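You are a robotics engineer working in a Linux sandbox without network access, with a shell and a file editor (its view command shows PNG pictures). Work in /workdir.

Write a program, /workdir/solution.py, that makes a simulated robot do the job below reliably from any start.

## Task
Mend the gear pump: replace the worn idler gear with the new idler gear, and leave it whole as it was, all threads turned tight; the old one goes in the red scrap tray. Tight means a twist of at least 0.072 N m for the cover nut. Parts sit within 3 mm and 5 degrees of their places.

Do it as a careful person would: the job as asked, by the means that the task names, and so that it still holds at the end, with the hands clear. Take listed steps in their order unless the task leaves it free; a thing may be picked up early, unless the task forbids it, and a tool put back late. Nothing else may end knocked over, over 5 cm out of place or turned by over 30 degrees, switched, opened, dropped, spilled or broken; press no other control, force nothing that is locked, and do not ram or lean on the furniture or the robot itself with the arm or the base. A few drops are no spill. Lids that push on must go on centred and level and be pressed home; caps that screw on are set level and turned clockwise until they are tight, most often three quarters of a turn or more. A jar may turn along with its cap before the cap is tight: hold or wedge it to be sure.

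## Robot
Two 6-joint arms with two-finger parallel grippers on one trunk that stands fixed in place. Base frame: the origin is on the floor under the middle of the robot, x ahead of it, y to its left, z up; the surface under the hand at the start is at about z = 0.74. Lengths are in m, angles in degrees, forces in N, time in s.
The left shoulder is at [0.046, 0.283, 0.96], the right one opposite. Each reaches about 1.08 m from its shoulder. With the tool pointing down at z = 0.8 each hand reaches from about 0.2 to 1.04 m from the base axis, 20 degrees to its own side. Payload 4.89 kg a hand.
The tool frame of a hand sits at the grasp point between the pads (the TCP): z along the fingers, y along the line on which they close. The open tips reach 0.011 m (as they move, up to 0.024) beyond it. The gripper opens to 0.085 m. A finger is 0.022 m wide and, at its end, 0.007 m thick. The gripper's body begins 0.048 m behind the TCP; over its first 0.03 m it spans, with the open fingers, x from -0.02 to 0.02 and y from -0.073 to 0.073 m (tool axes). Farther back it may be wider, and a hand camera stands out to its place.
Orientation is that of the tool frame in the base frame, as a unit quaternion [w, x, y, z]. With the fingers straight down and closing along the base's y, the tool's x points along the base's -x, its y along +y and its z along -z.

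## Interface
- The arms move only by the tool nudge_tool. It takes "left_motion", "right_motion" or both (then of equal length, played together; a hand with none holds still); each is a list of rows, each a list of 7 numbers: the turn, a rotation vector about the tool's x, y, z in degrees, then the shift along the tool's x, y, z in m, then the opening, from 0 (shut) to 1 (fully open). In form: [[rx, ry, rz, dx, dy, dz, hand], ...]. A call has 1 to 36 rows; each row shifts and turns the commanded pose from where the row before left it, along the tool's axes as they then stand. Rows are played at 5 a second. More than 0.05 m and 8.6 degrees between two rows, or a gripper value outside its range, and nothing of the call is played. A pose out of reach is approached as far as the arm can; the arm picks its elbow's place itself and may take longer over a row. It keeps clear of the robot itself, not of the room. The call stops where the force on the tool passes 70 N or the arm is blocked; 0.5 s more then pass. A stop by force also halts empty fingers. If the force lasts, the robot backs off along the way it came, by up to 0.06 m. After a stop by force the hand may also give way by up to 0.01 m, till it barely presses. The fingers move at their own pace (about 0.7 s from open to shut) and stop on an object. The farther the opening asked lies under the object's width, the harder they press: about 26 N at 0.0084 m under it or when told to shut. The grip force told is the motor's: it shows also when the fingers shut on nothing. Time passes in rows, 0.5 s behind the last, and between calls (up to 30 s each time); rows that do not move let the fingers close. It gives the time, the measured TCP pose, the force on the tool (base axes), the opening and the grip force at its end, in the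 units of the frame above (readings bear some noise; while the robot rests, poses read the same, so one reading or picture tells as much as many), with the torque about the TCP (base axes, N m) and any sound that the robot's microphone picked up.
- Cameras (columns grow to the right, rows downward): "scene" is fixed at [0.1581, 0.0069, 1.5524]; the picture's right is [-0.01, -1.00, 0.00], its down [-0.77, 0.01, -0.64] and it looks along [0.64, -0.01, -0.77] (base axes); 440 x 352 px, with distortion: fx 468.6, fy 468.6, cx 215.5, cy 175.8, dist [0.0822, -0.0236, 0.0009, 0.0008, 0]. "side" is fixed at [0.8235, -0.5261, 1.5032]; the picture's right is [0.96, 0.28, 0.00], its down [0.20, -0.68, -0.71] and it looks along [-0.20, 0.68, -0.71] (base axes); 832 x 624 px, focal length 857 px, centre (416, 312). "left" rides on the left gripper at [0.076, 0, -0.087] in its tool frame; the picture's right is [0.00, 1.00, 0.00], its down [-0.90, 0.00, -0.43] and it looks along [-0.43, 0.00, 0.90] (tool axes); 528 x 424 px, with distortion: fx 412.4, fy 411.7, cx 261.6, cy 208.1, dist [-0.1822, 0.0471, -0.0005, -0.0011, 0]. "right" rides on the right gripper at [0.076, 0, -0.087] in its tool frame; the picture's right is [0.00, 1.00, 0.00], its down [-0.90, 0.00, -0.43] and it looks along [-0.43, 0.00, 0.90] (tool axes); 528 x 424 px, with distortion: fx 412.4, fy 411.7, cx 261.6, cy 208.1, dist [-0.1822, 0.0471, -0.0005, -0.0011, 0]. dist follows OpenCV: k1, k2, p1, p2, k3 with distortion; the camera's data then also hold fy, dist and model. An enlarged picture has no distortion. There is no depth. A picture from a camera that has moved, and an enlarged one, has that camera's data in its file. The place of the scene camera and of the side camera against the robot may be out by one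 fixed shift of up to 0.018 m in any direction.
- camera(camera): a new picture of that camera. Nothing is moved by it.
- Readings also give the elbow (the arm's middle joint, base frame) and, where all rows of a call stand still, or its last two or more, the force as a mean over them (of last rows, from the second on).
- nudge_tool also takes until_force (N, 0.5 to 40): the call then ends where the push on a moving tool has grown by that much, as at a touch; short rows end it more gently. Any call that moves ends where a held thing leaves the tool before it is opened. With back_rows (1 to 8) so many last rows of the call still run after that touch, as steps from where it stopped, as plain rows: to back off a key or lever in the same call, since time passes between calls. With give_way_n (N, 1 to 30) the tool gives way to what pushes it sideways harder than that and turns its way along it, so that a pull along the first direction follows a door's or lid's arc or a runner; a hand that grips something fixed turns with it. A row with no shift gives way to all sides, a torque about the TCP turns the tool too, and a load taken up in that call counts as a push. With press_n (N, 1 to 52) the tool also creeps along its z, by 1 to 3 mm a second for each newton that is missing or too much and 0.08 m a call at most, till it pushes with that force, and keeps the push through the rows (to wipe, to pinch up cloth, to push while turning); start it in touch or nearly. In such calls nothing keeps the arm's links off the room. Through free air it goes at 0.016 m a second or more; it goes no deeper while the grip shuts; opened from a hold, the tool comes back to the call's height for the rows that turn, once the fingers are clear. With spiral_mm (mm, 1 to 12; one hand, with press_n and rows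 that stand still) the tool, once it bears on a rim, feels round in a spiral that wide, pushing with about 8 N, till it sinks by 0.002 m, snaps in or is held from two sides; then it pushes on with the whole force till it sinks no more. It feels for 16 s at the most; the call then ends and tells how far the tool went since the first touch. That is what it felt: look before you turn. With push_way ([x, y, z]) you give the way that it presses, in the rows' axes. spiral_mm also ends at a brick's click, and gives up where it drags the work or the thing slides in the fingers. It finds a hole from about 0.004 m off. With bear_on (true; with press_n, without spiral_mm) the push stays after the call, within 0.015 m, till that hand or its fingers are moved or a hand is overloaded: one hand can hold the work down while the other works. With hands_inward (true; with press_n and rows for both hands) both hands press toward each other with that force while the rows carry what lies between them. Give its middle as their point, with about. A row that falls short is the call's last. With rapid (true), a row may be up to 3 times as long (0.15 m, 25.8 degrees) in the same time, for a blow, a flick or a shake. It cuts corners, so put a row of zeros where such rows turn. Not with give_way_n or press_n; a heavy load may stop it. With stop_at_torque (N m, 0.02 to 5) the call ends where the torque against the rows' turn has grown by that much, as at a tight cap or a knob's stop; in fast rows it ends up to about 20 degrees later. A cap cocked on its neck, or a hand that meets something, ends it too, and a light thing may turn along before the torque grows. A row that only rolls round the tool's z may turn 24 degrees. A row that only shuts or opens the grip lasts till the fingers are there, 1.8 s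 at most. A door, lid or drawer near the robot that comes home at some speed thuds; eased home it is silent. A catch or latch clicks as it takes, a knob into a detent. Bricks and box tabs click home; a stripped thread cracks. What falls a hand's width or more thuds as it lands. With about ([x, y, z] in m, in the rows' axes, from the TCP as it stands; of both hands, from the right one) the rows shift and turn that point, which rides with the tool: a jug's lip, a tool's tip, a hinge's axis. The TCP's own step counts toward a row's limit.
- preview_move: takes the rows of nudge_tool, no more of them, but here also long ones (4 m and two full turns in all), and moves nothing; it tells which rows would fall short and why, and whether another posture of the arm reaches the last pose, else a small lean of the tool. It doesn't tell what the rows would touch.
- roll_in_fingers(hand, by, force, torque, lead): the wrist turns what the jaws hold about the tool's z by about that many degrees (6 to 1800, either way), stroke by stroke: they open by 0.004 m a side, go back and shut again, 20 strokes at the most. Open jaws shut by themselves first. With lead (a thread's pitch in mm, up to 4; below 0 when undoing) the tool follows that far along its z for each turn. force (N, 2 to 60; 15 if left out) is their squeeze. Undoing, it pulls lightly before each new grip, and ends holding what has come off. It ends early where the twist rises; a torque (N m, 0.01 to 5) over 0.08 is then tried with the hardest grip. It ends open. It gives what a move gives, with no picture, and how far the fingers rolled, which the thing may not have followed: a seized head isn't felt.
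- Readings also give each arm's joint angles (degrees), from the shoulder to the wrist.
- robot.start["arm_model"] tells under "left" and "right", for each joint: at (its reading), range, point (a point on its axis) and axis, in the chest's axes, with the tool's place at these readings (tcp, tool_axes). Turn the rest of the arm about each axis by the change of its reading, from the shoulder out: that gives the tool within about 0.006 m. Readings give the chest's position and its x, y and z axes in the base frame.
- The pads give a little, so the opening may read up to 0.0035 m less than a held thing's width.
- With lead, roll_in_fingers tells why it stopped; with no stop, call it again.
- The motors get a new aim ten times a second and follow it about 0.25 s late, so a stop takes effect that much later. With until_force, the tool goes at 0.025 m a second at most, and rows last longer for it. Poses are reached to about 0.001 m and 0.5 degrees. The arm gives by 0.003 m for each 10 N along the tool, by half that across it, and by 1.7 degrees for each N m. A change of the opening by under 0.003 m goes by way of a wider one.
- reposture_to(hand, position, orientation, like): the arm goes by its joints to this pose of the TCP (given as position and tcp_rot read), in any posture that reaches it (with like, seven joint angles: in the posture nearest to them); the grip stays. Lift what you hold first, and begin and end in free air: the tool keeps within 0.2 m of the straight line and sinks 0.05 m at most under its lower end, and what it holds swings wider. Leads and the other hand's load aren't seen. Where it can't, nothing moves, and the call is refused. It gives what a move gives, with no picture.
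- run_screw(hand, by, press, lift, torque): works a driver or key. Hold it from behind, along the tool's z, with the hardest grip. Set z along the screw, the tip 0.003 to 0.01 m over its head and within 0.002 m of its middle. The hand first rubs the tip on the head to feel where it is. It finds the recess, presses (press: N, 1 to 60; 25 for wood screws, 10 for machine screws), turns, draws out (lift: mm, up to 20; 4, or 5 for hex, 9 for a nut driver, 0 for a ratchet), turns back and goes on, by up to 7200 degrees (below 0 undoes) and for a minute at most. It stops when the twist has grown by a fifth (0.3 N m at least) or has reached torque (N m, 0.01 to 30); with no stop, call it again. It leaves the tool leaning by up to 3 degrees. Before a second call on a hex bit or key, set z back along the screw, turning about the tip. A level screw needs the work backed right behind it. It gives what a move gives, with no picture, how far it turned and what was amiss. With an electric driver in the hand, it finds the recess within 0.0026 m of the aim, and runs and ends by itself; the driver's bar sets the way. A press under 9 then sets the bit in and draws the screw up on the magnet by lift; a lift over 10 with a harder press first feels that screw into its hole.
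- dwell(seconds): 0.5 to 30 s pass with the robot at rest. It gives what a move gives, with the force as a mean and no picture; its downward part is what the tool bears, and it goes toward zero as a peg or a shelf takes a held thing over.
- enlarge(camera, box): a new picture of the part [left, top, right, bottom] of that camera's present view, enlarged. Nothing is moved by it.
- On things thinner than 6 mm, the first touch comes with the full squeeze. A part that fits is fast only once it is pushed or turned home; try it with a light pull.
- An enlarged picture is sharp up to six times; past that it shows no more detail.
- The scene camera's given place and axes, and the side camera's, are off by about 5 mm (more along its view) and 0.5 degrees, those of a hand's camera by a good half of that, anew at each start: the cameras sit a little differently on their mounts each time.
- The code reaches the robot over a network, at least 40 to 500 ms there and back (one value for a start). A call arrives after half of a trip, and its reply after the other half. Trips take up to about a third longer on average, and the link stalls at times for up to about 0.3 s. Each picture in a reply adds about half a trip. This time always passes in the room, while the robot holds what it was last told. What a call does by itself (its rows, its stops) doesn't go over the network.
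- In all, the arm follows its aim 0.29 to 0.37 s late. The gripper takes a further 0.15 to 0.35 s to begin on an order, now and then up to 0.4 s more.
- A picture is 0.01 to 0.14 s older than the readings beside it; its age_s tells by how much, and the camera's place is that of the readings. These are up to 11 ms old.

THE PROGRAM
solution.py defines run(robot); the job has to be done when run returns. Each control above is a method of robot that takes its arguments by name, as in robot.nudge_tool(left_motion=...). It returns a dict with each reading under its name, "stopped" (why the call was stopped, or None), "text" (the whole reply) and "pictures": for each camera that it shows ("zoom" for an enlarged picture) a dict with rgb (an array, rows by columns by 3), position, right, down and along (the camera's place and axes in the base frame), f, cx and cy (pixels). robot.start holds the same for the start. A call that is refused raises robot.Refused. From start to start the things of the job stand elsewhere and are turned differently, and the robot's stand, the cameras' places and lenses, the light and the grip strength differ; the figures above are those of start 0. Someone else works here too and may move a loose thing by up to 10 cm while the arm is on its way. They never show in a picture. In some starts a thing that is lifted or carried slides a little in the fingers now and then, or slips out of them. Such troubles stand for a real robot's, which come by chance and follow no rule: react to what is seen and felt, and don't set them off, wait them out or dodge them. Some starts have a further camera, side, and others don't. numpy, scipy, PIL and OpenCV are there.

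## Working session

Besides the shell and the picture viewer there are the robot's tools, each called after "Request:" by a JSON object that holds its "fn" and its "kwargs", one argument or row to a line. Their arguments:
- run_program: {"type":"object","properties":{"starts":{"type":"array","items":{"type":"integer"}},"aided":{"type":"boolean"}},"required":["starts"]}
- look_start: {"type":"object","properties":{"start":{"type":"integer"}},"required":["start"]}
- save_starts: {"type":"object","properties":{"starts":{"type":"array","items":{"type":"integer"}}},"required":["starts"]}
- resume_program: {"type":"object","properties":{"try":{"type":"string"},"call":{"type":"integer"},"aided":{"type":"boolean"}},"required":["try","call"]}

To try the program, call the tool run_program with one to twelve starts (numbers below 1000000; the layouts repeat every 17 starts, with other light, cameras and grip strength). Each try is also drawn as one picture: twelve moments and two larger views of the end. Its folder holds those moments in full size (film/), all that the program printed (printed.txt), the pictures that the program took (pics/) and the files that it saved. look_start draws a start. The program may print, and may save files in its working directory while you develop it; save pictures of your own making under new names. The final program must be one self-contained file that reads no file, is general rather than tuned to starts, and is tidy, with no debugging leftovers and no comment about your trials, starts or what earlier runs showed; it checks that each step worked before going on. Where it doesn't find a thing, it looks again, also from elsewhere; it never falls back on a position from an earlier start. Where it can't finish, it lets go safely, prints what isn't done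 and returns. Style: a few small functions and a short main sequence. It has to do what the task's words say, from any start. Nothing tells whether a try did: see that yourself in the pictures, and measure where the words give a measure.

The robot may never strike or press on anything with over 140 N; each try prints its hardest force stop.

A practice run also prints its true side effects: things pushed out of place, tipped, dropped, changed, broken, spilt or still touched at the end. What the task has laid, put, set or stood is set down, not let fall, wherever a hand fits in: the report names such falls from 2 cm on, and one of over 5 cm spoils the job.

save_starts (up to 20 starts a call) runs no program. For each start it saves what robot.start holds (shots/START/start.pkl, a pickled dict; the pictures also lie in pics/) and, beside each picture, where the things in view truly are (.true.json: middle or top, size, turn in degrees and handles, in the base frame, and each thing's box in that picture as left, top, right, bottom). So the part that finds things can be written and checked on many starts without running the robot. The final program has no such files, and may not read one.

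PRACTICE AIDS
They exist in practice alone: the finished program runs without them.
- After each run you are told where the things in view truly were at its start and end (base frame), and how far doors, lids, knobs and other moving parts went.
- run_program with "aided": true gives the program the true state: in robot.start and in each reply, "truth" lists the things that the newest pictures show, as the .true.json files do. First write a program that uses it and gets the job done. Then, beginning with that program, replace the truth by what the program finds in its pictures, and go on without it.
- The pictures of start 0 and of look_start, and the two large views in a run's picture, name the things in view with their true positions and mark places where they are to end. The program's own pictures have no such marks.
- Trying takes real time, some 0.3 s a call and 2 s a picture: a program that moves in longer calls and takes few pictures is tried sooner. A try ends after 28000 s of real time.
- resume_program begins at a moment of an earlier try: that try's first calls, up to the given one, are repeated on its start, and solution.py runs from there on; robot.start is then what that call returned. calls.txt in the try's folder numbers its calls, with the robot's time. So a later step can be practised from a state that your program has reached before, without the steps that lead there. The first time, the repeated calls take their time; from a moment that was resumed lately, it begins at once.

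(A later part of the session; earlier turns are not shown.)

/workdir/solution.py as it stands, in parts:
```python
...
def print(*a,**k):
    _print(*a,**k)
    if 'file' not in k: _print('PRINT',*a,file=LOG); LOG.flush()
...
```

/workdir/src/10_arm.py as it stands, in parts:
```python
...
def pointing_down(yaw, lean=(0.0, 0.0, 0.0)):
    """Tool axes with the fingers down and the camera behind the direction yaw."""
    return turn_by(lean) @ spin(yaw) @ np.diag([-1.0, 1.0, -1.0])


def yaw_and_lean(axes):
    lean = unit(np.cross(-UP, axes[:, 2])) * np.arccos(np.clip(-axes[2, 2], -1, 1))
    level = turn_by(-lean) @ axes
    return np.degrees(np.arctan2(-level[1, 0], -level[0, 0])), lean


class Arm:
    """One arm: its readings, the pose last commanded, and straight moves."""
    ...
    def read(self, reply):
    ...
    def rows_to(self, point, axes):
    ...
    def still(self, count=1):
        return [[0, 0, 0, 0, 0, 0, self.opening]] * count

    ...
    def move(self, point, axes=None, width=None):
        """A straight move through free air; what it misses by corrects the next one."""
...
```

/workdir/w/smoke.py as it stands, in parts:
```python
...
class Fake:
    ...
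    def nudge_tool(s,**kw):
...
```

Request:
{"fn": "run_program", "kwargs": {
  "starts": [34,35,36,37,38,39,40,41,42,43,44,45],
  "aided": true
}}

```text
start 34: the program ran to its end; ended at 954 s after 397 calls; force stops 0; side effects: none; picture: runs/017_start34/film.png
truly, at the start (base frame, m): new idler gear middle [0.834, -0.089, 0.79], turned -29.0 degrees; pump cover middle [0.694, -0.041, 0.827], turned -45.0 degrees; cover nut middle [0.645, -0.034, 0.836], turned -45.0 degrees; cover nut middle [0.687, 0.009, 0.836], turned -45.0 degrees; cover nut middle [0.701, -0.09, 0.836], turned -45.0 degrees; cover nut middle [0.744, -0.048, 0.836], turned -45.0 degrees; scrap top [0.593, 0.113, 0.744], turned -72.0 degrees; red scrap tray middle [0.593, 0.113, 0.755], turned -72.0 degrees; gear block middle [0.886, -0.118, 0.758], turned -29.0 degrees; leaflet middle [0.925, 0.156, 0.873], turned -47.0 degrees
truly, at the end (base frame, m): new idler gear middle [0.706, -0.052, 0.804], turned -135.0 degrees; pump cover middle [0.695, -0.041, 0.827], turned -45.0 degrees; cover nut middle [0.645, -0.034, 0.836], turned -155.0 degrees; cover nut middle [0.687, 0.009, 0.836], turned 87.0 degrees; cover nut middle [0.701, -0.09, 0.836], turned -162.0 degrees; cover nut middle [0.744, -0.048, 0.836], turned -159.0 degrees; worn idler gear middle [0.593, 0.114, 0.77], turned -27.0 degrees; scrap top [0.593, 0.113, 0.744], turned -72.0 degrees; red scrap tray middle [0.593, 0.113, 0.755], turned -72.0 degrees; leaflet middle [0.925, 0.156, 0.873], turned -47.0 degrees
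The pump is mended.
ended at 954.3 s, calls 397

start 35: the program ran to its end; ended at 1054 s after 447 calls; force stops 0; side effects: none; picture: runs/017_start35/film.png
truly, at the start (base frame, m): new idler gear middle [0.837, -0.071, 0.79], turned -43.0 degrees; pump cover middle [0.73, -0.006, 0.827], turned -45.0 degrees; cover nut middle [0.68, 0.001, 0.836], turned -45.0 degrees; cover nut middle [0.723, 0.044, 0.836], turned -45.0 degrees; cover nut middle [0.737, -0.055, 0.836], turned -45.0 degrees; cover nut middle [0.779, -0.013, 0.836], turned -45.0 degrees; scrap top [0.59, 0.103, 0.744], turned -24.0 degrees; red scrap tray middle [0.59, 0.103, 0.755], turned -24.0 degrees
truly, at the end (base frame, m): new idler gear middle [0.741, -0.017, 0.804], turned -97.0 degrees; pump cover middle [0.729, -0.005, 0.827], turned -45.0 degrees; cover nut middle [0.68, 0.001, 0.836], turned -153.0 degrees; cover nut middle [0.723, 0.044, 0.836], turned -153.0 degrees; cover nut middle [0.737, -0.055, 0.836], turned -161.0 degrees; cover nut middle [0.779, -0.013, 0.836], turned -159.0 degrees; worn idler gear middle [0.59, 0.105, 0.77], turned -27.0 degrees; scrap top [0.59, 0.103, 0.744], turned -24.0 degrees; red scrap tray middle [0.59, 0.103, 0.755], turned -24.0 degrees; gear block middle [0.881, -0.112, 0.758], turned -42.0 degrees; leaflet middle [0.972, 0.121, 0.873], turned -48.0 degrees
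screw_on, nut 4: the fingers did not shut on it
The pump is mended.
ended at 1054.2 s, calls 447

start 36: the program ran to its end; ended at 1034 s after 407 calls; force stops 0; side effects: none; picture: runs/017_start36/film.png
truly, at the start (base frame, m): new idler gear middle [0.643, 0.511, 0.79], turned -10.0 degrees; pump cover middle [0.62, 0.362, 0.827], turned 0.0 degrees; cover nut middle [0.58, 0.332, 0.836], turned 0.0 degrees; cover nut middle [0.58, 0.392, 0.836], turned 0.0 degrees; cover nut middle [0.66, 0.332, 0.836], turned 0.0 degrees; cover nut middle [0.66, 0.392, 0.836], turned 0.0 degrees; scrap top [0.463, 0.351, 0.744], turned -4.0 degrees; leaflet middle [0.655, 0.666, 0.873], turned 4.0 degrees; red scrap tray middle [0.463, 0.351, 0.755], turned -4.0 degrees
truly, at the end (base frame, m): new idler gear middle [0.636, 0.362, 0.804], turned -55.0 degrees; pump cover middle [0.621, 0.362, 0.827], turned 0.0 degrees; cover nut middle [0.58, 0.332, 0.836], turned -114.0 degrees; cover nut middle [0.58, 0.392, 0.836], turned -166.0 degrees; cover nut middle [0.66, 0.332, 0.836], turned -114.0 degrees; cover nut middle [0.66, 0.392, 0.836], turned -168.0 degrees; worn idler gear middle [0.463, 0.354, 0.77], turned 14.0 degrees; scrap top [0.463, 0.351, 0.744], turned -4.0 degrees; red scrap tray middle [0.463, 0.351, 0.755], turned -4.0 degrees; gear block middle [0.702, 0.5, 0.758], turned -10.0 degrees; leaflet middle [0.655, 0.666, 0.873], turned 4.0 degrees
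The pump is mended.
ended at 1033.9 s, calls 407

start 37: the program ran to its end; ended at 1048 s after 412 calls; force stops 0; side effects: none; picture: runs/017_start37/film.png
truly, at the start (base frame, m): new idler gear middle [0.715, 0.524, 0.79], turned -25.0 degrees; pump cover middle [0.57, 0.412, 0.827], turned 0.0 degrees; cover nut middle [0.53, 0.382, 0.836], turned 0.0 degrees; cover nut middle [0.53, 0.442, 0.836], turned 0.0 degrees; cover nut middle [0.61, 0.382, 0.836], turned 0.0 degrees; cover nut middle [0.61, 0.442, 0.836], turned 0.0 degrees; scrap top [0.409, 0.381, 0.744], turned 27.0 degrees; leaflet middle [0.532, 0.681, 0.873], turned 3.0 degrees; red scrap tray middle [0.409, 0.381, 0.755], turned 27.0 degrees
truly, at the end (base frame, m): new idler gear middle [0.585, 0.412, 0.804], turned -90.0 degrees; pump cover middle [0.569, 0.412, 0.827], turned 0.0 degrees; cover nut middle [0.53, 0.382, 0.836], turned -167.0 degrees; cover nut middle [0.53, 0.442, 0.836], turned -158.0 degrees; cover nut middle [0.61, 0.382, 0.836], turned -168.0 degrees; cover nut middle [0.61, 0.442, 0.836], turned -164.0 degrees; worn idler gear middle [0.408, 0.382, 0.77], turned 18.0 degrees; scrap top [0.409, 0.381, 0.744], turned 27.0 degrees; red scrap tray middle [0.409, 0.381, 0.755], turned 27.0 degrees; leaflet middle [0.532, 0.681, 0.873], turned 3.0 degrees
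The pump is mended.
ended at 1048.3 s, calls 412

start 38: the program ran to its end; ended at 1106 s after 413 calls; force stops 0; side effects: none; picture: runs/017_start38/film.png
truly, at the start (base frame, m): new idler gear middle [0.867, -0.124, 0.79], turned -51.0 degrees; pump cover middle [0.694, -0.041, 0.827], turned -45.0 degrees; cover nut middle [0.645, -0.034, 0.836], turned -45.0 degrees; cover nut middle [0.687, 0.009, 0.836], turned -45.0 degrees; cover nut middle [0.701, -0.09, 0.836], turned -45.0 degrees; cover nut middle [0.744, -0.048, 0.836], turned -45.0 degrees; scrap top [0.621, 0.11, 0.744], turned -57.0 degrees; red scrap tray middle [0.621, 0.11, 0.755], turned -57.0 degrees
truly, at the end (base frame, m): new idler gear middle [0.705, -0.052, 0.804], turned -28.0 degrees; pump cover middle [0.694, -0.041, 0.827], turned -45.0 degrees; cover nut middle [0.645, -0.034, 0.836], turned -155.0 degrees; cover nut middle [0.687, 0.009, 0.836], turned -154.0 degrees; cover nut middle [0.701, -0.09, 0.836], turned -161.0 degrees; cover nut middle [0.744, -0.048, 0.836], turned -157.0 degrees; worn idler gear middle [0.62, 0.111, 0.77], turned -27.0 degrees; scrap top [0.621, 0.11, 0.744], turned -57.0 degrees; red scrap tray middle [0.621, 0.11, 0.755], turned -57.0 degrees; leaflet middle [0.936, 0.131, 0.873], turned -50.0 degrees
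The pump is mended.
ended at 1105.3 s, calls 413

start 39: the program ran to its end; ended at 1017 s after 434 calls; force stops 1, the hardest at 70 N; side effects: none; picture: runs/017_start39/film.png
truly, at the start (base frame, m): new idler gear middle [0.743, 0.468, 0.79], turned 4.0 degrees; pump cover middle [0.57, 0.512, 0.827], turned 0.0 degrees; cover nut middle [0.53, 0.482, 0.836], turned 0.0 degrees; cover nut middle [0.53, 0.542, 0.836], turned 0.0 degrees; cover nut middle [0.61, 0.482, 0.836], turned 0.0 degrees; cover nut middle [0.61, 0.542, 0.836], turned 0.0 degrees; scrap top [0.368, 0.516, 0.744], turned -13.0 degrees; red scrap tray middle [0.368, 0.516, 0.755], turned -13.0 degrees; leaflet middle [0.657, 0.746, 0.873], turned 5.0 degrees
truly, at the end (base frame, m): new idler gear middle [0.586, 0.512, 0.804], turned 17.0 degrees; pump cover middle [0.57, 0.511, 0.827], turned 0.0 degrees; cover nut middle [0.53, 0.482, 0.836], turned -156.0 degrees; cover nut middle [0.53, 0.542, 0.836], turned -147.0 degrees; cover nut middle [0.61, 0.482, 0.836], turned -155.0 degrees; cover nut middle [0.61, 0.542, 0.836], turned -151.0 degrees; worn idler gear middle [0.365, 0.515, 0.77], turned 18.0 degrees; scrap top [0.368, 0.516, 0.744], turned -13.0 degrees; red scrap tray middle [0.368, 0.516, 0.755], turned -13.0 degrees
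scrap, the worn gear: the arm was stopped in row 11 (left hand): the force on the tool passed its limit at 70 N (the readings are from after the stop); the commanded pose is now the measured one
The pump is mended.
ended at 1016.6 s, calls 434

start 40: the program ran to its end; ended at 1059 s after 445 calls; force stops 0; side effects: none; picture: runs/017_start40/film.png
truly, at the start (base frame, m): new idler gear middle [0.633, -0.266, 0.79], turned -35.0 degrees; pump cover middle [0.624, -0.112, 0.827], turned -45.0 degrees; cover nut middle [0.574, -0.105, 0.836], turned -45.0 degrees; cover nut middle [0.617, -0.062, 0.836], turned -45.0 degrees; cover nut middle [0.631, -0.161, 0.836], turned -45.0 degrees; cover nut middle [0.673, -0.119, 0.836], turned -45.0 degrees; scrap top [0.523, 0.076, 0.744], turned -57.0 degrees; gear block middle [0.683, -0.3, 0.758], turned -35.0 degrees; red scrap tray middle [0.523, 0.076, 0.755], turned -57.0 degrees; leaflet middle [0.888, -0.057, 0.873], turned -37.0 degrees
truly, at the end (base frame, m): new idler gear middle [0.635, -0.122, 0.804], turned -62.0 degrees; pump cover middle [0.623, -0.111, 0.827], turned -45.0 degrees; cover nut middle [0.574, -0.105, 0.836], turned -157.0 degrees; cover nut middle [0.617, -0.062, 0.836], turned -157.0 degrees; cover nut middle [0.631, -0.161, 0.836], turned -165.0 degrees; cover nut middle [0.673, -0.119, 0.836], turned -162.0 degrees; worn idler gear middle [0.526, 0.08, 0.77], turned -27.0 degrees; scrap top [0.523, 0.076, 0.744], turned -57.0 degrees; red scrap tray middle [0.523, 0.076, 0.755], turned -57.0 degrees; leaflet middle [0.888, -0.057, 0.873], turned -37.0 degrees
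put_in, the cover: the fingers did not shut on it
The pump is mended.
ended at 1058.8 s, calls 445

start 41: the program ran to its end; ended at 1025 s after 413 calls; force stops 0; side effects: none; picture: runs/017_start41/film.png
truly, at the start (base frame, m): new idler gear middle [0.685, -0.27, 0.79], turned -42.0 degrees; pump cover middle [0.659, -0.076, 0.827], turned -45.0 degrees; cover nut middle [0.61, -0.069, 0.836], turned -45.0 degrees; cover nut middle [0.652, -0.027, 0.836], turned -45.0 degrees; cover nut middle [0.666, -0.126, 0.836], turned -45.0 degrees; cover nut middle [0.709, -0.083, 0.836], turned -45.0 degrees; scrap top [0.521, 0.028, 0.744], turned -59.0 degrees; red scrap tray middle [0.521, 0.028, 0.755], turned -59.0 degrees; gear block middle [0.729, -0.31, 0.758], turned -42.0 degrees
truly, at the end (base frame, m): new idler gear middle [0.67, -0.087, 0.804], turned 8.0 degrees; pump cover middle [0.659, -0.076, 0.827], turned -45.0 degrees; cover nut middle [0.61, -0.069, 0.836], turned -158.0 degrees; cover nut middle [0.652, -0.027, 0.836], turned 146.0 degrees; cover nut middle [0.666, -0.126, 0.836], turned -161.0 degrees; cover nut middle [0.709, -0.083, 0.836], turned -159.0 degrees; worn idler gear middle [0.522, 0.029, 0.77], turned -29.0 degrees; scrap top [0.521, 0.028, 0.744], turned -59.0 degrees; red scrap tray middle [0.521, 0.028, 0.755], turned -59.0 degrees
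The pump is mended.
ended at 1025.1 s, calls 413

start 42: the program ran to its end; ended at 1145 s after 478 calls; force stops 0; side effects: none; picture: runs/017_start42/film.png
truly, at the start (base frame, m): new idler gear middle [0.822, -0.097, 0.79], turned -64.0 degrees; pump cover middle [0.765, 0.03, 0.827], turned -45.0 degrees; cover nut middle [0.716, 0.037, 0.836], turned -45.0 degrees; cover nut middle [0.758, 0.079, 0.836], turned -45.0 degrees; cover nut middle [0.772, -0.02, 0.836], turned -45.0 degrees; cover nut middle [0.815, 0.023, 0.836], turned -45.0 degrees; scrap top [0.606, 0.157, 0.744], turned -45.0 degrees; red scrap tray middle [0.606, 0.157, 0.755], turned -45.0 degrees; gear block middle [0.848, -0.151, 0.758], turned -64.0 degrees
truly, at the end (base frame, m): new idler gear middle [0.776, 0.019, 0.804], turned -62.0 degrees; pump cover middle [0.765, 0.03, 0.827], turned -45.0 degrees; cover nut middle [0.716, 0.037, 0.836], turned 148.0 degrees; cover nut middle [0.758, 0.079, 0.836], turned 150.0 degrees; cover nut middle [0.772, -0.02, 0.836], turned 22.0 degrees; cover nut middle [0.815, 0.023, 0.836], turned -157.0 degrees; worn idler gear middle [0.605, 0.166, 0.77], turned -27.0 degrees; scrap top [0.606, 0.157, 0.744], turned -45.0 degrees; red scrap tray middle [0.606, 0.157, 0.755], turned -45.0 degrees; leaflet middle [0.914, 0.237, 0.873], turned -64.0 degrees
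screw_on, nut 3: the fingers did not shut on it
screw_on, nut 3: a place was out of reach
screw_on, nut 3: a place was out of reach
screw_on, nut 3: a place was out of reach
The pump is mended.
ended at 1144.6 s, calls 478

start 43: the program ran to its end; ended at 1083 s after 416 calls; force stops 1, the hardest at 70 N; side effects: none; picture: runs/017_start43/film.png
truly, at the start (base frame, m): new idler gear middle [0.726, 0.498, 0.79], turned -25.0 degrees; pump cover middle [0.57, 0.362, 0.827], turned 0.0 degrees; cover nut middle [0.53, 0.332, 0.836], turned 0.0 degrees; cover nut middle [0.53, 0.392, 0.836], turned 0.0 degrees; cover nut middle [0.61, 0.332, 0.836], turned 0.0 degrees; cover nut middle [0.61, 0.392, 0.836], turned 0.0 degrees; scrap top [0.39, 0.418, 0.744], turned 13.0 degrees; red scrap tray middle [0.39, 0.418, 0.755], turned 13.0 degrees; leaflet middle [0.517, 0.675, 0.873], turned -2.0 degrees
truly, at the end (base frame, m): new idler gear middle [0.586, 0.362, 0.804], turned -54.0 degrees; pump cover middle [0.57, 0.362, 0.827], turned 0.0 degrees; cover nut middle [0.53, 0.332, 0.836], turned -112.0 degrees; cover nut middle [0.53, 0.392, 0.836], turned -165.0 degrees; cover nut middle [0.61, 0.332, 0.836], turned -113.0 degrees; cover nut middle [0.61, 0.392, 0.836], turned -166.0 degrees; worn idler gear middle [0.386, 0.418, 0.77], turned 18.0 degrees; scrap top [0.39, 0.418, 0.744], turned 13.0 degrees; red scrap tray middle [0.39, 0.418, 0.755], turned 13.0 degrees; leaflet middle [0.517, 0.675, 0.873], turned -2.0 degrees
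scrap, the worn gear: the arm was stopped in row 11 (left hand): the force on the tool passed its limit at 70 N (the readings are from after the stop); the commanded pose is now the measured one
The pump is mended.
ended at 1083.3 s, calls 416

start 44: the program ran to its end; ended at 1006 s after 425 calls; force stops 0; side effects: none; picture: runs/017_start44/film.png
truly, at the start (base frame, m): new idler gear middle [0.922, -0.076, 0.79], turned -72.0 degrees; pump cover middle [0.694, -0.041, 0.827], turned -45.0 degrees; cover nut middle [0.645, -0.034, 0.836], turned -45.0 degrees; cover nut middle [0.687, 0.008, 0.836], turned -45.0 degrees; cover nut middle [0.701, -0.091, 0.836], turned -45.0 degrees; cover nut middle [0.744, -0.048, 0.836], turned -45.0 degrees; scrap top [0.633, 0.133, 0.744], turned -36.0 degrees; red scrap tray middle [0.633, 0.133, 0.755], turned -36.0 degrees
truly, at the end (base frame, m): new idler gear middle [0.706, -0.052, 0.804], turned -134.0 degrees; pump cover middle [0.694, -0.041, 0.827], turned -45.0 degrees; cover nut middle [0.645, -0.034, 0.836], turned -157.0 degrees; cover nut middle [0.687, 0.008, 0.836], turned -154.0 degrees; cover nut middle [0.701, -0.091, 0.836], turned -160.0 degrees; cover nut middle [0.744, -0.048, 0.836], turned -159.0 degrees; worn idler gear middle [0.636, 0.138, 0.77], turned -28.0 degrees; scrap top [0.633, 0.133, 0.744], turned -36.0 degrees; red scrap tray middle [0.633, 0.133, 0.755], turned -36.0 degrees; leaflet middle [0.898, 0.188, 0.873], turned -47.0 degrees
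The pump is mended.
ended at 1005.7 s, calls 425

start 45: the program ran to its end; ended at 1038 s after 409 calls; force stops 0; side effects: none; picture: runs/017_start45/film.png
truly, at the start (base frame, m): new idler gear middle [0.766, 0.464, 0.79], turned 23.0 degrees; pump cover middle [0.62, 0.512, 0.827], turned 0.0 degrees; cover nut middle [0.58, 0.482, 0.836], turned 0.0 degrees; cover nut middle [0.58, 0.542, 0.836], turned 0.0 degrees; cover nut middle [0.66, 0.482, 0.836], turned 0.0 degrees; cover nut middle [0.66, 0.542, 0.836], turned 0.0 degrees; scrap top [0.422, 0.465, 0.744], turned 6.0 degrees; red scrap tray middle [0.422, 0.465, 0.755], turned 6.0 degrees
truly, at the end (base frame, m): new idler gear middle [0.636, 0.512, 0.804], turned 88.0 degrees; pump cover middle [0.62, 0.512, 0.827], turned 0.0 degrees; cover nut middle [0.58, 0.482, 0.836], turned -156.0 degrees; cover nut middle [0.58, 0.542, 0.836], turned -150.0 degrees; cover nut middle [0.66, 0.482, 0.836], turned -157.0 degrees; cover nut middle [0.66, 0.542, 0.836], turned -153.0 degrees; worn idler gear middle [0.421, 0.471, 0.77], turned 17.0 degrees; scrap top [0.422, 0.465, 0.744], turned 6.0 degrees; red scrap tray middle [0.422, 0.465, 0.755], turned 6.0 degrees
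take_off, the cover: it slipped out of the fingers
The pump is mended.
ended at 1037.9 s, calls 409
```

```bash
cd /workdir; grep -n -B14 -A22 'passed its limit' runs/017_start39/log.txt | cut -c1-230 | head -70; echo ======; grep -n -B8 -A5 'passed its limit' runs/017_start43/log.txt | cut -c1-230 | head -30
```

```text
259->> identify the worn gear
260-  > tell_gears_apart
261-      #159 t=396.4 n=5 p=[653.2 398.4 886. ] yaw=0.0 lean=[-0.1 -0.1] w=34.0 g=0.1 F=[-0.27, 0.11, 0.77] T=-0.04  
262-      #160 t=399.5 n=8 p=[560.  505.4 910.1] yaw=25.5 lean=[ 0.1 -0.1] w=85.1 g=0.1 F=[-0.98, 0.68, -0.17] T=0.02  
263-      #161 picture 8
264-  = gears [585.6 511.9 778.3] 0 18.03547624489203 mine [743.1 466.8 790.3] tilt 0 yaw 18 | new idler gear est-true [ 0.1 -1.2  0.3] yaw 4.0 tilt 0
265->> scrap the worn gear
266-  > scrapped
267-      #162 t=403.0 n=10 p=[ 304.6  448.7 1016.5] yaw=40.4 lean=[ 0. -0.] w=85.1 g=0.1 F=[-1.15, -0.51, 0.15] T=0.0  
268-      #163 picture 9
269-      #164 t=404.5 n=10 p=[263.3 416.8 970.5] yaw=40.8 lean=[  9.4 -10.5] w=85.1 g=0.0 F=[-1.1, -0.1, 0.5] T=0.02  
270-      #165 picture 10
271-  = scrapped False [360.2 513.1 744.3]
272-  > take the worn gear [585.6 511.9 818.3] <0 0> 0.012
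273:      #166 t=407.9 n=12 p=[515.5 479.6 844.6] yaw=7.6 lean=[-6.5  8.1] w=21.0 g=0.1 F=[-3.5, -1.2, 4.6] T=0.04  ['stops so far: 1, the hardest at 70 N', 'stopped in row 11 (left hand): the force on the tool passed its limit at
274:PRINT scrap, the worn gear: the arm was stopped in row 11 (left hand): the force on the tool passed its limit at 70 N (the readings are from after the stop); the commanded pose is now the measured one
275-  > free the worn gear
276-  > let_go the worn gear
277-      #167 t=409.4 n=1 p=[515.5 479.8 844.5] yaw=7.6 lean=[-6.5  8.1] w=31.8 g=0.1 F=[-0.41, -0.22, 0.67] T=-0.03  ['stops so far: 1, the hardest at 70 N']
278->> scrap the worn gear
279-  > examine the worn gear [585.6 511.9 804.3]
280-      #168 t=410.9 n=4 p=[514.  480.1 885. ] yaw=7.6 lean=[-6.5  8.2] w=31.8 g=0.1 F=[-0.14, -0.02, 0.42] T=0.0  ['stops so far: 1, the hardest at 70 N']
281-      #169 t=414.8 n=11 p=[587.2 522.6 896.7] yaw=-105.5 lean=[-0.   0.3] w=85.3 g=0.1 F=[0.07, -0.03, -0.17] T=-0.01  ['stops so far: 1, the hardest at 70 N']
282-      #170 picture 11
283-      #171 t=417.4 n=9 p=[576.9 506.1 896.3] yaw=24.1 lean=[ 0.  -0.2] w=85.3 g=0.0 F=[-0.22, -0.56, 0.2] T=-0.01  ['stops so far: 1, the hardest at 70 N']
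284-      #172 picture 12
285-  = examined True mine [585.6 511.8 804.1] tilt 0 yaw 18 | worn idler gear est-true [ 0.6 -0.2  0.1] yaw 18.0 tilt 0
286-  > take the worn gear [585.6 511.8 818.1] <18 0> 0.012
287-      #173 t=420.3 n=5 p=[585.5 512.8 884.4] yaw=17.8 lean=[-0.1 -0.1] w=21.1 g=0.0 F=[0.24, 0.1, -0.16] T=-0.01  ['stops so far: 1, the hardest at 70 N']
288-      #174 t=421.6 n=3 p=[585.4 511.7 876. ] yaw=17.8 lean=[-0.1 -0.1] w=21.1 g=0.2 F=[0.21, 0.3, 0.04] T=0.01  ['stops so far: 1, the hardest at 70 N']
289-      #175 t=425.5 n=16 p=[584.4 510.6 842.1] yaw=17.8 lean=[-0.1 -0. ] w=21.1 g=0.1 F=[0.0, 0.5, 1.1] T=-0.01 {'until_force': 3} ['stops so far: 1, the hardest at 70 N']
290-      #176 t=426.8 n=3 p=[586.1 512.  842.1] yaw=17.8 lean=[-0.1 -0.1] w=21.1 g=0.1 F=[0.24, 0.11, 0.02] T=0.01  ['stops so far: 1, the hardest at 70 N']
291-  > hold the worn gear <18 0> 0.012
292-      #177 t=428.1 n=1 p=[586.1 512.  842.1] yaw=17.8 lean=[-0.2 -0.1] w=12.1 g=27.8 F=[0.04, 0.13, 0.2] T=0.03  ['stops so far: 1, the hardest at 70 N']
293-  = held [ 0.6  0.  37.8]
294-      #178 t=431.2 n=12 p=[586.2 513.1 886.1] yaw=17.8 lean=[-0.1 -0. ] w=12.1 g=27.9 F=[0.0, 0.1, -1.5] T=-0.03 {'until_force': 16} ['stops so far: 1, the hardest at 70 N']
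295-  > carry the worn gear [360.2 513.1 744.3] <18 0>
296-      #179 t=432.5 n=3 p=[587.5 513.  919.6] yaw=17.8 lean=[-0.1 -0.1] w=12.1 g=27.3 F=[-0.19, -0.09, -1.21] T=-0.02  ['stops so far: 1, the hardest at 70 N']
======
265->> scrap the worn gear
266-  > scrapped
267-      #162 t=436.3 n=9 p=[ 309.9  374.2 1016.1] yaw=21.7 lean=[-0.2 -0.2] w=85.2 g=0.0 F=[-1.46, -0.1, 0.15] T=-0.01  
268-      #163 picture 9
269-      #164 t=438.3 n=10 p=[258.1 357.4 968.6] yaw=22.3 lean=[  5.7 -13. ] w=85.2 g=0.0 F=[-0.7, -0.6, -1.2] T=0.0  
270-      #165 picture 10
271-  = scrapped False [382.4 416.2 745. ]
272-  > take the worn gear [585.6 361.8 819. ] <0 0> 0.012
273:      #166 t=442.4 n=12 p=[513.3 349.6 842.9] yaw=3.3 lean=[-3.7  9.9] w=21.3 g=0.1 F=[-0.4, 0.2, 0.9] T=-0.02  ['stops so far: 1, the hardest at 70 N', 'stopped in row 11 (left hand): the force on the tool passed its limit at
274:PRINT scrap, the worn gear: the arm was stopped in row 11 (left hand): the force on the tool passed its limit at 70 N (the readings are from after the stop); the commanded pose is now the measured one
275-  > free the worn gear
276-  > let_go the worn gear
277-      #167 t=444.0 n=1 p=[513.6 349.9 842.8] yaw=3.3 lean=[-3.6  9.8] w=32.4 g=0.1 F=[0.04, 0.01, -0.16] T=-0.03  ['stops so far: 1, the hardest at 70 N']
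278->> scrap the worn gear
279-  > examine the worn gear [585.6 361.8 805. ]
```

View /workdir/runs/017_start39/film.png

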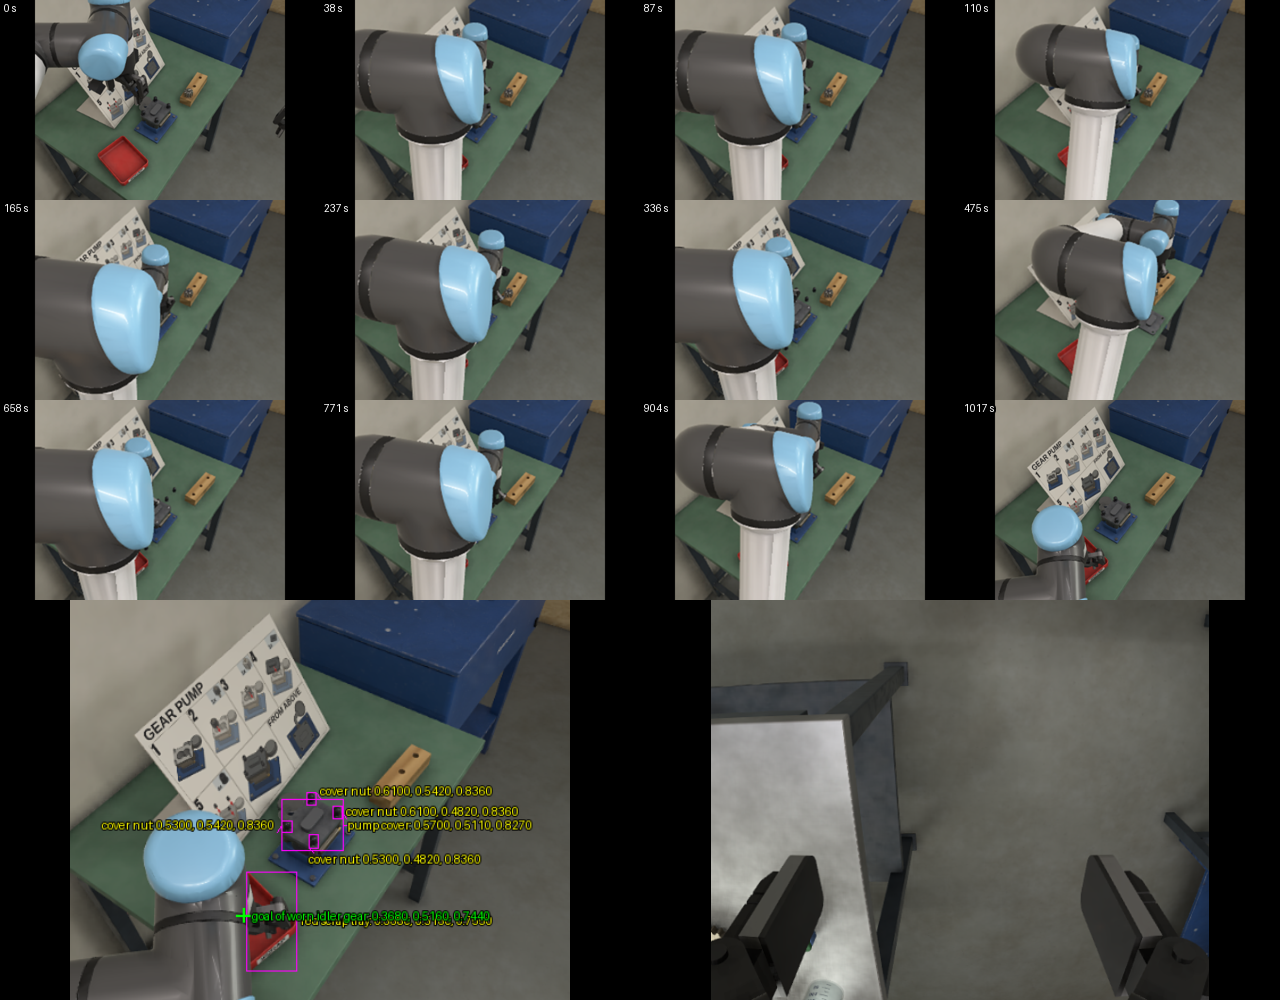

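```bash
cd /workdir && sed -n 160,168p runs/017_start39/calls.txt | cut -c1-400; grep -n 'as much as' -r runs/*/log.txt runs/*/printed.txt | head -5 | cut -c1-400; echo; grep -n -A75 'screw_on, nut 3: the fingers' runs/017_start42/log.txt | cut -c1-200
```

```text
160 399.5 s nudge_tool
161 399.6 s camera
162 403.0 s nudge_tool
163 403.1 s camera
164 404.5 s nudge_tool
165 404.6 s camera
166 407.9 s nudge_tool
167 409.4 s nudge_tool
168 410.9 s nudge_tool
runs/005_start1/printed.txt:4:[down] t=187.7 p=[ 0.6304 -0.0633  0.7686] yaw=45.3 z=[-0.0037 -0.0015] F=[-0.3  0.7  0.3] T=[ 0.04  0.03 -0.02] w=0.0148 ff=33.1 stop=stopped in row 9 (right hand): the force on the tool changed by as much as was asked; the commanded pose now lies on the row's line, as far along as the tool got j=[20.5, 40.7, 0.0, 93.0, 133.5, 90.0, -24.7]
runs/005_start1/printed.txt:5:    ["right joints allow a turn about the tool's z of: [200.0, -150.0]", "stopped in row 9 (right hand): the force on the tool changed by as much as was asked; the commanded pose now lies on the row's line, as far along as the tool got"]
runs/005_start1/printed.txt:18:[down] t=374.2 p=[ 0.6595 -0.0904  0.7682] yaw=44.8 z=[-0.0015  0.0037] F=[0.8 0.8 0.5] T=[-0.01  0.01  0.01] w=0.0146 ff=32.2 stop=stopped in row 9 (right hand): the force on the tool changed by as much as was asked; the commanded pose now lies on the row's line, as far along as the tool got j=[17.4, 41.8, 0.0, 91.1, 132.9, 89.8, -27.4]
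runs/005_start1/printed.txt:19:    ["right joints allow a turn about the tool's z of: [200.0, -140.0]", "stopped in row 9 (right hand): the force on the tool changed by as much as was asked; the commanded pose now lies on the row's line, as far along as the tool got"]
runs/005_start1/printed.txt:32:[down] t=562.0 p=[ 0.6878 -0.1189  0.768 ] yaw=45.2 z=[0.0018 0.0008] F=[0.2 0.3 0.5] T=[-0.02 -0.01  0.01] w=0.0145 ff=33.4 stop=stopped in row 9 (right hand): the force on the tool changed by as much as was asked; the commanded pose now lies on the row's line, as far along as the tool got j=[14.5, 43.1, 0.0, 88.7, 131.9, 90.0, -30.6]

447:PRINT screw_on, nut 3: the fingers did not shut on it
448-  > free nut 3
449-  > let_go nut 3
450-      #275 t=678.2 n=1 p=[868.9 -57.9 766.7] yaw=76.1 lean=[-0.2  0. ] w=10.8 g=0.0 F=[0.21, 0.12, -0.06] T=0.01  
451->> screw_on nut 3
452-  > examine nut 3 [868.5 -57.9 750.2]
453-      #276 t=680.0 n=5 p=[868.6 -55.1 884.2] yaw=76.1 lean=[-0.1  0.2] w=10.8 g=0.0 F=[-0.01, -0.16, 0.58] T=0.02  
454-      #277 t=684.3 n=13 p=[870.6 -36.5 886.1] yaw=-114.6 lean=[ 1.2 -5. ] w=85.0 g=0.2 F=[0.01, -0.04, -0.28] T=0.0  
455-      #278 picture 22
456-      #279 t=687.3 n=10 p=[838.2 -65.  884.8] yaw=15.4 lean=[0.2 0.3] w=85.0 g=0.1 F=[-0.18, -0.46, -0.09] T=-0.01  
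457-      #280 picture 23
458-      #281 t=691.3 n=9 p=[885.7 -83.3 884.7] yaw=125.1 lean=[-0.1  0.1] w=85.0 g=0.0 F=[-0.48, -0.01, -0.05] T=0.0  
459-      #282 picture 24
460-  = examined False mine [868.5 -57.9 750.2] tilt 0 yaw 16 | cover nut est-true [-61.5  42.1   0.2] yaw 104.0 tilt 0
461-  > changes nut 3
462-      #283 t=697.2 n=13 p=[ 602.9    7.7 1031.7] yaw=44.9 lean=[ 0.3 -0.1] w=85.0 g=0.0 F=[-0.51, -0.01, 0.19] T=0.0  
463-      #284 picture 25
464-      #285 t=700.0 n=9 p=[ 793.8 -181.3 1034.6] yaw=45.0 lean=[-0.1  0.1] w=85.0 g=0.1 F=[0.24, -0.37, 0.56] T=0.02  
465-      #286 picture 26
466-      #287 t=703.9 n=14 p=[767.2  37.6 920.2] yaw=-106.8 lean=[-0.2 -0.1] w=85.0 g=0.1 F=[0.18, -0.13, -0.25] T=0.03  
467-      #288 picture 27
468-      #289 t=706.7 n=9 p=[725.1  23.9 911.8] yaw=-41.7 lean=[  8.8 -20.3] w=85.0 g=0.2 F=[-0.25, -0.17, 0.14] T=0.02  
469-      #290 picture 28
470-      #291 t=709.5 n=9 p=[755.   25.3 920.4] yaw=23.3 lean=[0.2 0.2] w=85.0 g=0.1 F=[-0.39, -0.07, 0.28] T=-0.01  
471-      #292 picture 29
472-      #293 t=712.3 n=9 p=[732.    5.2 911.8] yaw=88.5 lean=[  8.5 -20.3] w=85.0 g=0.1 F=[-0.1, -0.25, -0.06] T=0.0  
473-      #294 picture 30
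474-      #295 t=715.1 n=9 p=[774.2  24.  920.5] yaw=153.4 lean=[ 0.1 -0. ] w=85.0 g=0.0 F=[-0.11, -0.38, -0.1] T=0.03  
475-      #296 picture 31
476-  = changes [[np.float64(40.0), np.float64(-28.0)], [np.float64(212.0), np.float64(26.0)], [np.float64(40.0), np.float64(31.0)], [np.float64(-38.0), np.float64(-27.0)], [np.float64(-112.0), np.flo
477-  > examine nut 3 [773.1 -18.3 827.9]
478-      #297 t=719.6 n=15 p=[777.  -10.2 922.9] yaw=-110.0 lean=[-0.2  0. ] w=85.0 g=0.2 F=[0.03, -0.23, -0.41] T=0.01  
479-      #298 picture 32
480-      #299 t=722.4 n=9 p=[763.6 -20.  922.7] yaw=19.8 lean=[ 0.2 -0.1] w=85.0 g=0.1 F=[-0.2, -0.15, -0.3] T=-0.01  
481-      #300 picture 33
482-      #301 t=726.1 n=8 p=[779.3 -26.  922.2] yaw=129.8 lean=[-0.1  0. ] w=85.0 g=0.0 F=[0.11, 0.22, -0.09] T=0.01  
483-      #302 picture 34
484-  = examined False mine [868.5 -57.9 750.2] tilt 0 yaw 16 | cover nut est-true [-61.5  42.1   0.2] yaw 104.0 tilt 0
485-  > examine nut 3 [ 933.1 -102.3  749.9]
486-      #303 t=732.5 n=16 p=[925.1 -81.6 884.9] yaw=-118.4 lean=[ 2.  -9.8] w=85.0 g=0.1 F=[-0.08, 0.12, 0.38] T=0.03  
487-      #304 picture 35
488-      #305 t=735.5 n=10 p=[ 890.5 -111.1  885.2] yaw=11.6 lean=[ 1.1 -4.8] w=85.0 g=0.1 F=[-0.08, 0.33, 0.1] T=0.03  
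489-      #306 picture 36
490-  = examined True mine [ 930.1 -100.5  749.5] tilt 0 yaw 12 | cover nut est-true [ 0.1 -0.5 -0.5] yaw 104.0 tilt 0
491-  > take nut 3 [ 930.1 -100.5  739.5] <-168 0> 0.013
492-      #307 t=739.4 n=13 p=[ 919.8 -102.8  885. ] yaw=2.6 lean=[ 0.2 -1.6] w=21.9 g=0.1 F=[0.1, -0.4, 0.3] T=0.0  
493-      #308 t=741.8 n=8 p=[916.4 -95.2 797.2] yaw=-65.4 lean=[-0.3 -0.9] w=21.9 g=0.0 F=[0.12, 0.01, 0.13] T=-0.02  
494-      #309 t=743.7 n=5 p=[924.3 -88.9 795.8] yaw=-106.7 lean=[-0.4 -0.8] w=21.9 g=0.1 F=[-0.01, 0.21, 0.11] T=-0.02  
495-      #310 t=744.7 n=4 p=[924.3 -88.9 795.8] yaw=-106.6 lean=[-0.4 -0.8] w=21.9 g=0.1 F=[-0.2, 0.2, 0.1] T=0.02  
496-      #311 t=745.9 n=4 p=[925.2 -90.3 796.3] yaw=-108.1 lean=[-0.4 -1. ] w=21.9 g=0.0 F=[-0.1, -1.0, 0.2] T=-0.03  
497-PRINT screw_on, nut 3: a place was out of reach
498-  > free nut 3
499-  > let_go nut 3
500-      #312 t=747.3 n=1 p=[925.2 -90.3 796.3] yaw=-108.1 lean=[-0.4 -1. ] w=33.1 g=0.0 F=[-0.01, -0.17, -0.06] T=0.03  
501->> screw_on nut 3
502-  > examine nut 3 [ 930.1 -100.5  749.5]
503-      #313 t=748.5 n=5 p=[923.7 -90.7 826.7] yaw=-108.1 lean=[-0.4 -1.3] w=33.1 g=0.0 F=[0.6, 0.3, 0.2] T=-0.02  
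504-      #314 t=751.9 n=9 p=[892.6 -89.7 877.4] yaw=-26.7 lean=[ 2.5 -4.7] w=85.0 g=0.0 F=[-0.36, 0.24, -0.17] T=-0.01  
505-      #315 picture 37
506-      #316 t=753.5 n=3 p=[892.6 -89.9 883.4] yaw=-26.7 lean=[ 2.5 -4.7] w=85.0 g=0.0 F=[0.25, 0.21, -0.06] T=-0.03  
507-      #317 t=756.0 n=9 p=[ 914.3 -130.3  883.9] yaw=79.7 lean=[ 1.7 -4.9] w=85.0 g=0.0 F=[0.21, -0.39, 0.0] T=-0.01  
508-      #318 picture 38
509-  = examined True mine [ 930.1 -100.1  749.3] tilt 0 yaw 12 | cover nut est-true [ 0.1 -0.1 -0.7] yaw 104.0 tilt 0
510-  > take nut 3 [ 930.1 -100.1  739.3] <-168 0> 0.013
511-      #319 t=759.4 n=15 p=[ 923.1 -108.6  884.4] yaw=75.5 lean=[ 0.5 -1.6] w=21.8 g=0.1 F=[-0.1, -0.5, -0.6] T=0.01  
512-      #320 t=762.7 n=18 p=[ 934.2 -112.4  797.5] yaw=-164.5 lean=[ 1.3 -0.8] w=21.8 g=0.1 F=[1.7, 0.0, 0.8] T=0.0  
513-      #321 t=763.7 n=3 p=[ 933.  -110.4  797.1] yaw=-164.3 lean=[ 1.2 -0.6] w=21.8 g=0.1 F=[0.4, 0.2, -0.5] T=-0.01  
514-      #322 t=764.7 n=3 p=[ 932.4 -109.4  797.4] yaw=-164.3 lean=[ 1.3 -0.8] w=21.8 g=0.1 F=[-0.6, -0.3, -0.1] T=0.02  
515-      #323 t=765.7 n=3 p=[ 932.3 -108.1  797.6] yaw=-164.3 lean=[ 1.3 -0.8] w=21.8 g=0.0 F=[0.3, -0.1, -0.8] T=0.01  
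516-PRINT screw_on, nut 3: a place was out of reach
517-  > free nut 3
518-  > let_go nut 3
519-      #324 t=767.1 n=1 p=[ 932.1 -108.   797.5] yaw=-164.3 lean=[ 0.9 -0.5] w=32.5 g=0.1 F=[-0.09, -0.21, 0.2] T=-0.01  
520->> screw_on nut 3
521-  > examine nut 3 [ 930.1 -100.1  749.3]
522-      #325 t=768.2 n=5 p=[ 929.3 -109.1  835.4] yaw=-164.3 lean=[ 1.3 -0.8] w=32.5 g=0.0 F=[0.9, 0.1, -0.2] T=0.01  
```

```bash
cd /workdir && sed -n 523,560p runs/017_start42/log.txt | cut -c1-170; cat > w/e10.py <<'EOF'

def run(robot):
    np.set_printoptions(precision=4, suppress=True, linewidth=200)
    for side,sg in (('right',-1),('left',1)):
        arm=Arm(robot,side)
        print(side,'shoulder',arm.shoulder,'offset',arm.offset,'span',arm.span,'hand',arm.hand_length,'wrist',arm.wrist_length)
    arm=Arm(robot,'right')
    print({k:v for k,v in robot.start['arm_model']['right'].items()})
    def short(t): return [l[:420] for l in t.split('\n') if not any(l.startswith(f'{s} {w}') or l.startswith(f'{s}_{w}') for s in ('left','right') for w in ('position','tcp','wrist','ft','gripper','finger','elbow','mean')) and not l.startswith('chest')]
    r=robot.nudge_tool(right_motion=[[float(v) for v in row] for row in arm.rows_to(np.array([0.8,-0.2,0.95]),pointing_down(0))]); arm.read(r); arm.aim,arm.aim_axes=arm.position,arm.axes
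    for P,yaw in (([0.99,-0.1,0.95],-160),([0.2,-0.3,0.95],0)):
        rows=[[float(v) for v in row] for row in arm.rows_to(np.array(P),pointing_down(yaw))+arm.still(2)]
        r=robot.preview_move(right_motion=rows); print('PREVIEW',{k:v for k,v in r.items() if k not in('text','pictures')}.keys(),r['text'])
        r=robot.nudge_tool(right_motion=rows); arm.read(r); print('MOVE',len(rows),r.keys(),r['stopped'],arm.position,yaw_and_lean(arm.axes),short(r['text']))
        r=robot.nudge_tool(right_motion=arm.still(3)); arm.read(r); print('STILL',arm.position,yaw_and_lean(arm.axes),short(r['text']))
        arm.aim,arm.aim_axes=arm.position,arm.axes
        arm.move(np.array([0.7,-0.2,1.0]),pointing_down(0)); print('BACK',arm.position,yaw_and_lean(arm.axes))
        arm.aim,arm.aim_axes=arm.position,arm.axes
EOF
cat src/10_arm.py w/e10.py > solution.py
```

```text
      #326 t=771.5 n=7 p=[921.  -78.9 877.7] yaw=-116.9 lean=[  2.5 -10.2] w=85.2 g=0.1 F=[0.26, 0.47, 0.26] T=-0.01  
      #327 picture 39
      #328 t=773.1 n=3 p=[920.3 -78.4 883.8] yaw=-116.9 lean=[  2.6 -10.1] w=85.2 g=0.0 F=[-0.13, -0.09, 0.21] T=-0.04  
      #329 t=775.9 n=10 p=[ 900.2 -105.7  884.3] yaw=12.5 lean=[ 0.2 -0.1] w=85.2 g=0.1 F=[-0.56, -0.4, -0.01] T=0.01  
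      #330 picture 40
  = examined True mine [ 930.1 -100.5  749.5] tilt 0 yaw 16 | cover nut est-true [ 0.1 -0.5 -0.5] yaw 104.0 tilt 0
  > take nut 3 [ 930.1 -100.5  739.5] <-164 0> 0.013
      #331 t=778.9 n=12 p=[ 914.5 -103.5  883.9] yaw=9.5 lean=[ 0.3 -0.3] w=22.2 g=0.1 F=[0.3, 0.4, -0.3] T=0.04  
      #332 t=781.3 n=8 p=[908.6 -92.  796.9] yaw=-60.0 lean=[-0.1 -0.1] w=22.2 g=0.1 F=[0.45, 0.23, 0.27] T=0.01  
      #333 t=782.3 n=5 p=[920.  -80.8 798.8] yaw=-65.3 lean=[ 0.  -0.4] w=22.2 g=0.0 F=[-0.1, 0.8, 0.3] T=0.01  
      #334 t=783.3 n=5 p=[921.1 -81.7 797.3] yaw=-66.0 lean=[ 0.  -0.6] w=22.2 g=0.1 F=[0.1, -0.7, 0.0] T=-0.02  
      #335 t=784.3 n=5 p=[921.7 -82.5 798.4] yaw=-66.5 lean=[ 0.  -0.6] w=22.2 g=0.1 F=[0.6, -0.2, -0.5] T=-0.01  
PRINT screw_on, nut 3: a place was out of reach
  > free nut 3
  > let_go nut 3
      #336 t=785.6 n=1 p=[921.9 -82.3 797.7] yaw=-66.5 lean=[ 0.  -0.6] w=33.1 g=0.1 F=[0.02, 0.03, -0.07] T=0.01  
>> screw_on nut 3
  > examine nut 3 [ 930.1 -100.5  749.5]
      #337 t=786.9 n=5 p=[920.4 -83.9 826.2] yaw=-66.5 lean=[ 0.2 -1. ] w=33.1 g=0.0 F=[0.7, -0.3, -1.0] T=0.0  
      #338 t=790.1 n=7 p=[896.4 -92.9 877.4] yaw=-13.1 lean=[ 3.5 -3.7] w=85.1 g=0.1 F=[-0.06, -0.23, -0.05] T=0.0  
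      #339 picture 41
      #340 t=791.8 n=3 p=[896.6 -92.6 883.4] yaw=-13.1 lean=[ 3.5 -3.7] w=85.1 g=0.0 F=[0.35, 0.35, 0.2] T=-0.02  
      #341 t=794.1 n=8 p=[ 918.6 -129.4  883.6] yaw=84.3 lean=[ 2.  -4.7] w=85.1 g=0.0 F=[0.13, -0.12, 0.35] T=-0.02  
      #342 picture 42
  = examined True mine [ 930.1 -100.5  749.3] tilt 0 yaw 16 | cover nut est-true [ 0.1 -0.5 -0.7] yaw 104.0 tilt 0
  > take nut 3 [ 930.1 -100.5  739.3] <-164 0> 0.013
      #343 t=798.0 n=15 p=[ 923.7 -108.7  883.9] yaw=80.2 lean=[ 0.5 -1.8] w=21.9 g=0.0 F=[0.9, 0.9, -2.1] T=0.05  
      #344 t=802.5 n=18 p=[ 934.5 -110.8  797.9] yaw=-164.4 lean=[ 1.  -0.9] w=21.9 g=0.1 F=[1.4, -0.3, 0.5] T=0.02  
      #345 t=804.8 n=3 p=[ 930.2 -101.9  797.8] yaw=-163.8 lean=[ 0.7 -0.7] w=21.9 g=0.0 F=[0.18, -0.1, -0.14] T=0.04  
      #346 t=806.3 n=3 p=[ 929.8 -101.7  797.1] yaw=-163.8 lean=[ 0.7 -0.6] w=21.8 g=0.0 F=[-0.1, 0.08, -0.05] T=0.03  
      #347 t=808.6 n=3 p=[ 929.5 -102.6  797.2] yaw=-163.8 lean=[ 0.6 -0.5] w=22.0 g=0.2 F=[0.13, 0.03, -0.13] T=0.02  
      #348 t=812.1 n=16 p=[ 929.4 -102.5  764.2] yaw=-163.8 lean=[ 0.7 -0.6] w=22.0 g=0.1 F=[-0.6, 1.0, 0.1] T=-0.02 {'until_force': 3} 
      #349 t=813.5 n=3 p=[ 929.2 -101.1  766.5] yaw=-163.8 lean=[ 0.7 -0.6] w=22.0 g=0.1 F=[0.13, 0.03, -0.01] T=-0.02  
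  > hold nut 3 <-164 0> 0.013
      #350 t=815.1 n=1 p=[ 929.3 -101.   766.8] yaw=-163.8 lean=[ 0.3 -0.3] w=13.4 g=44.7 F=[-0.01, 0.02, 0.38] T=0.02  
  = held [ 0.8 -0.  16.4]
      #351 t=816.6 n=3 p=[ 930.3 -101.   775.8] yaw=-163.8 lean=[ 0.3 -0.4] w=13.4 g=44.4 F=[0.1, 0.3, -0.2] T=-0.02 {'until_force': 16} 
  > insert nut 3 [772.2 -19.8 832.8] 169.8913
```

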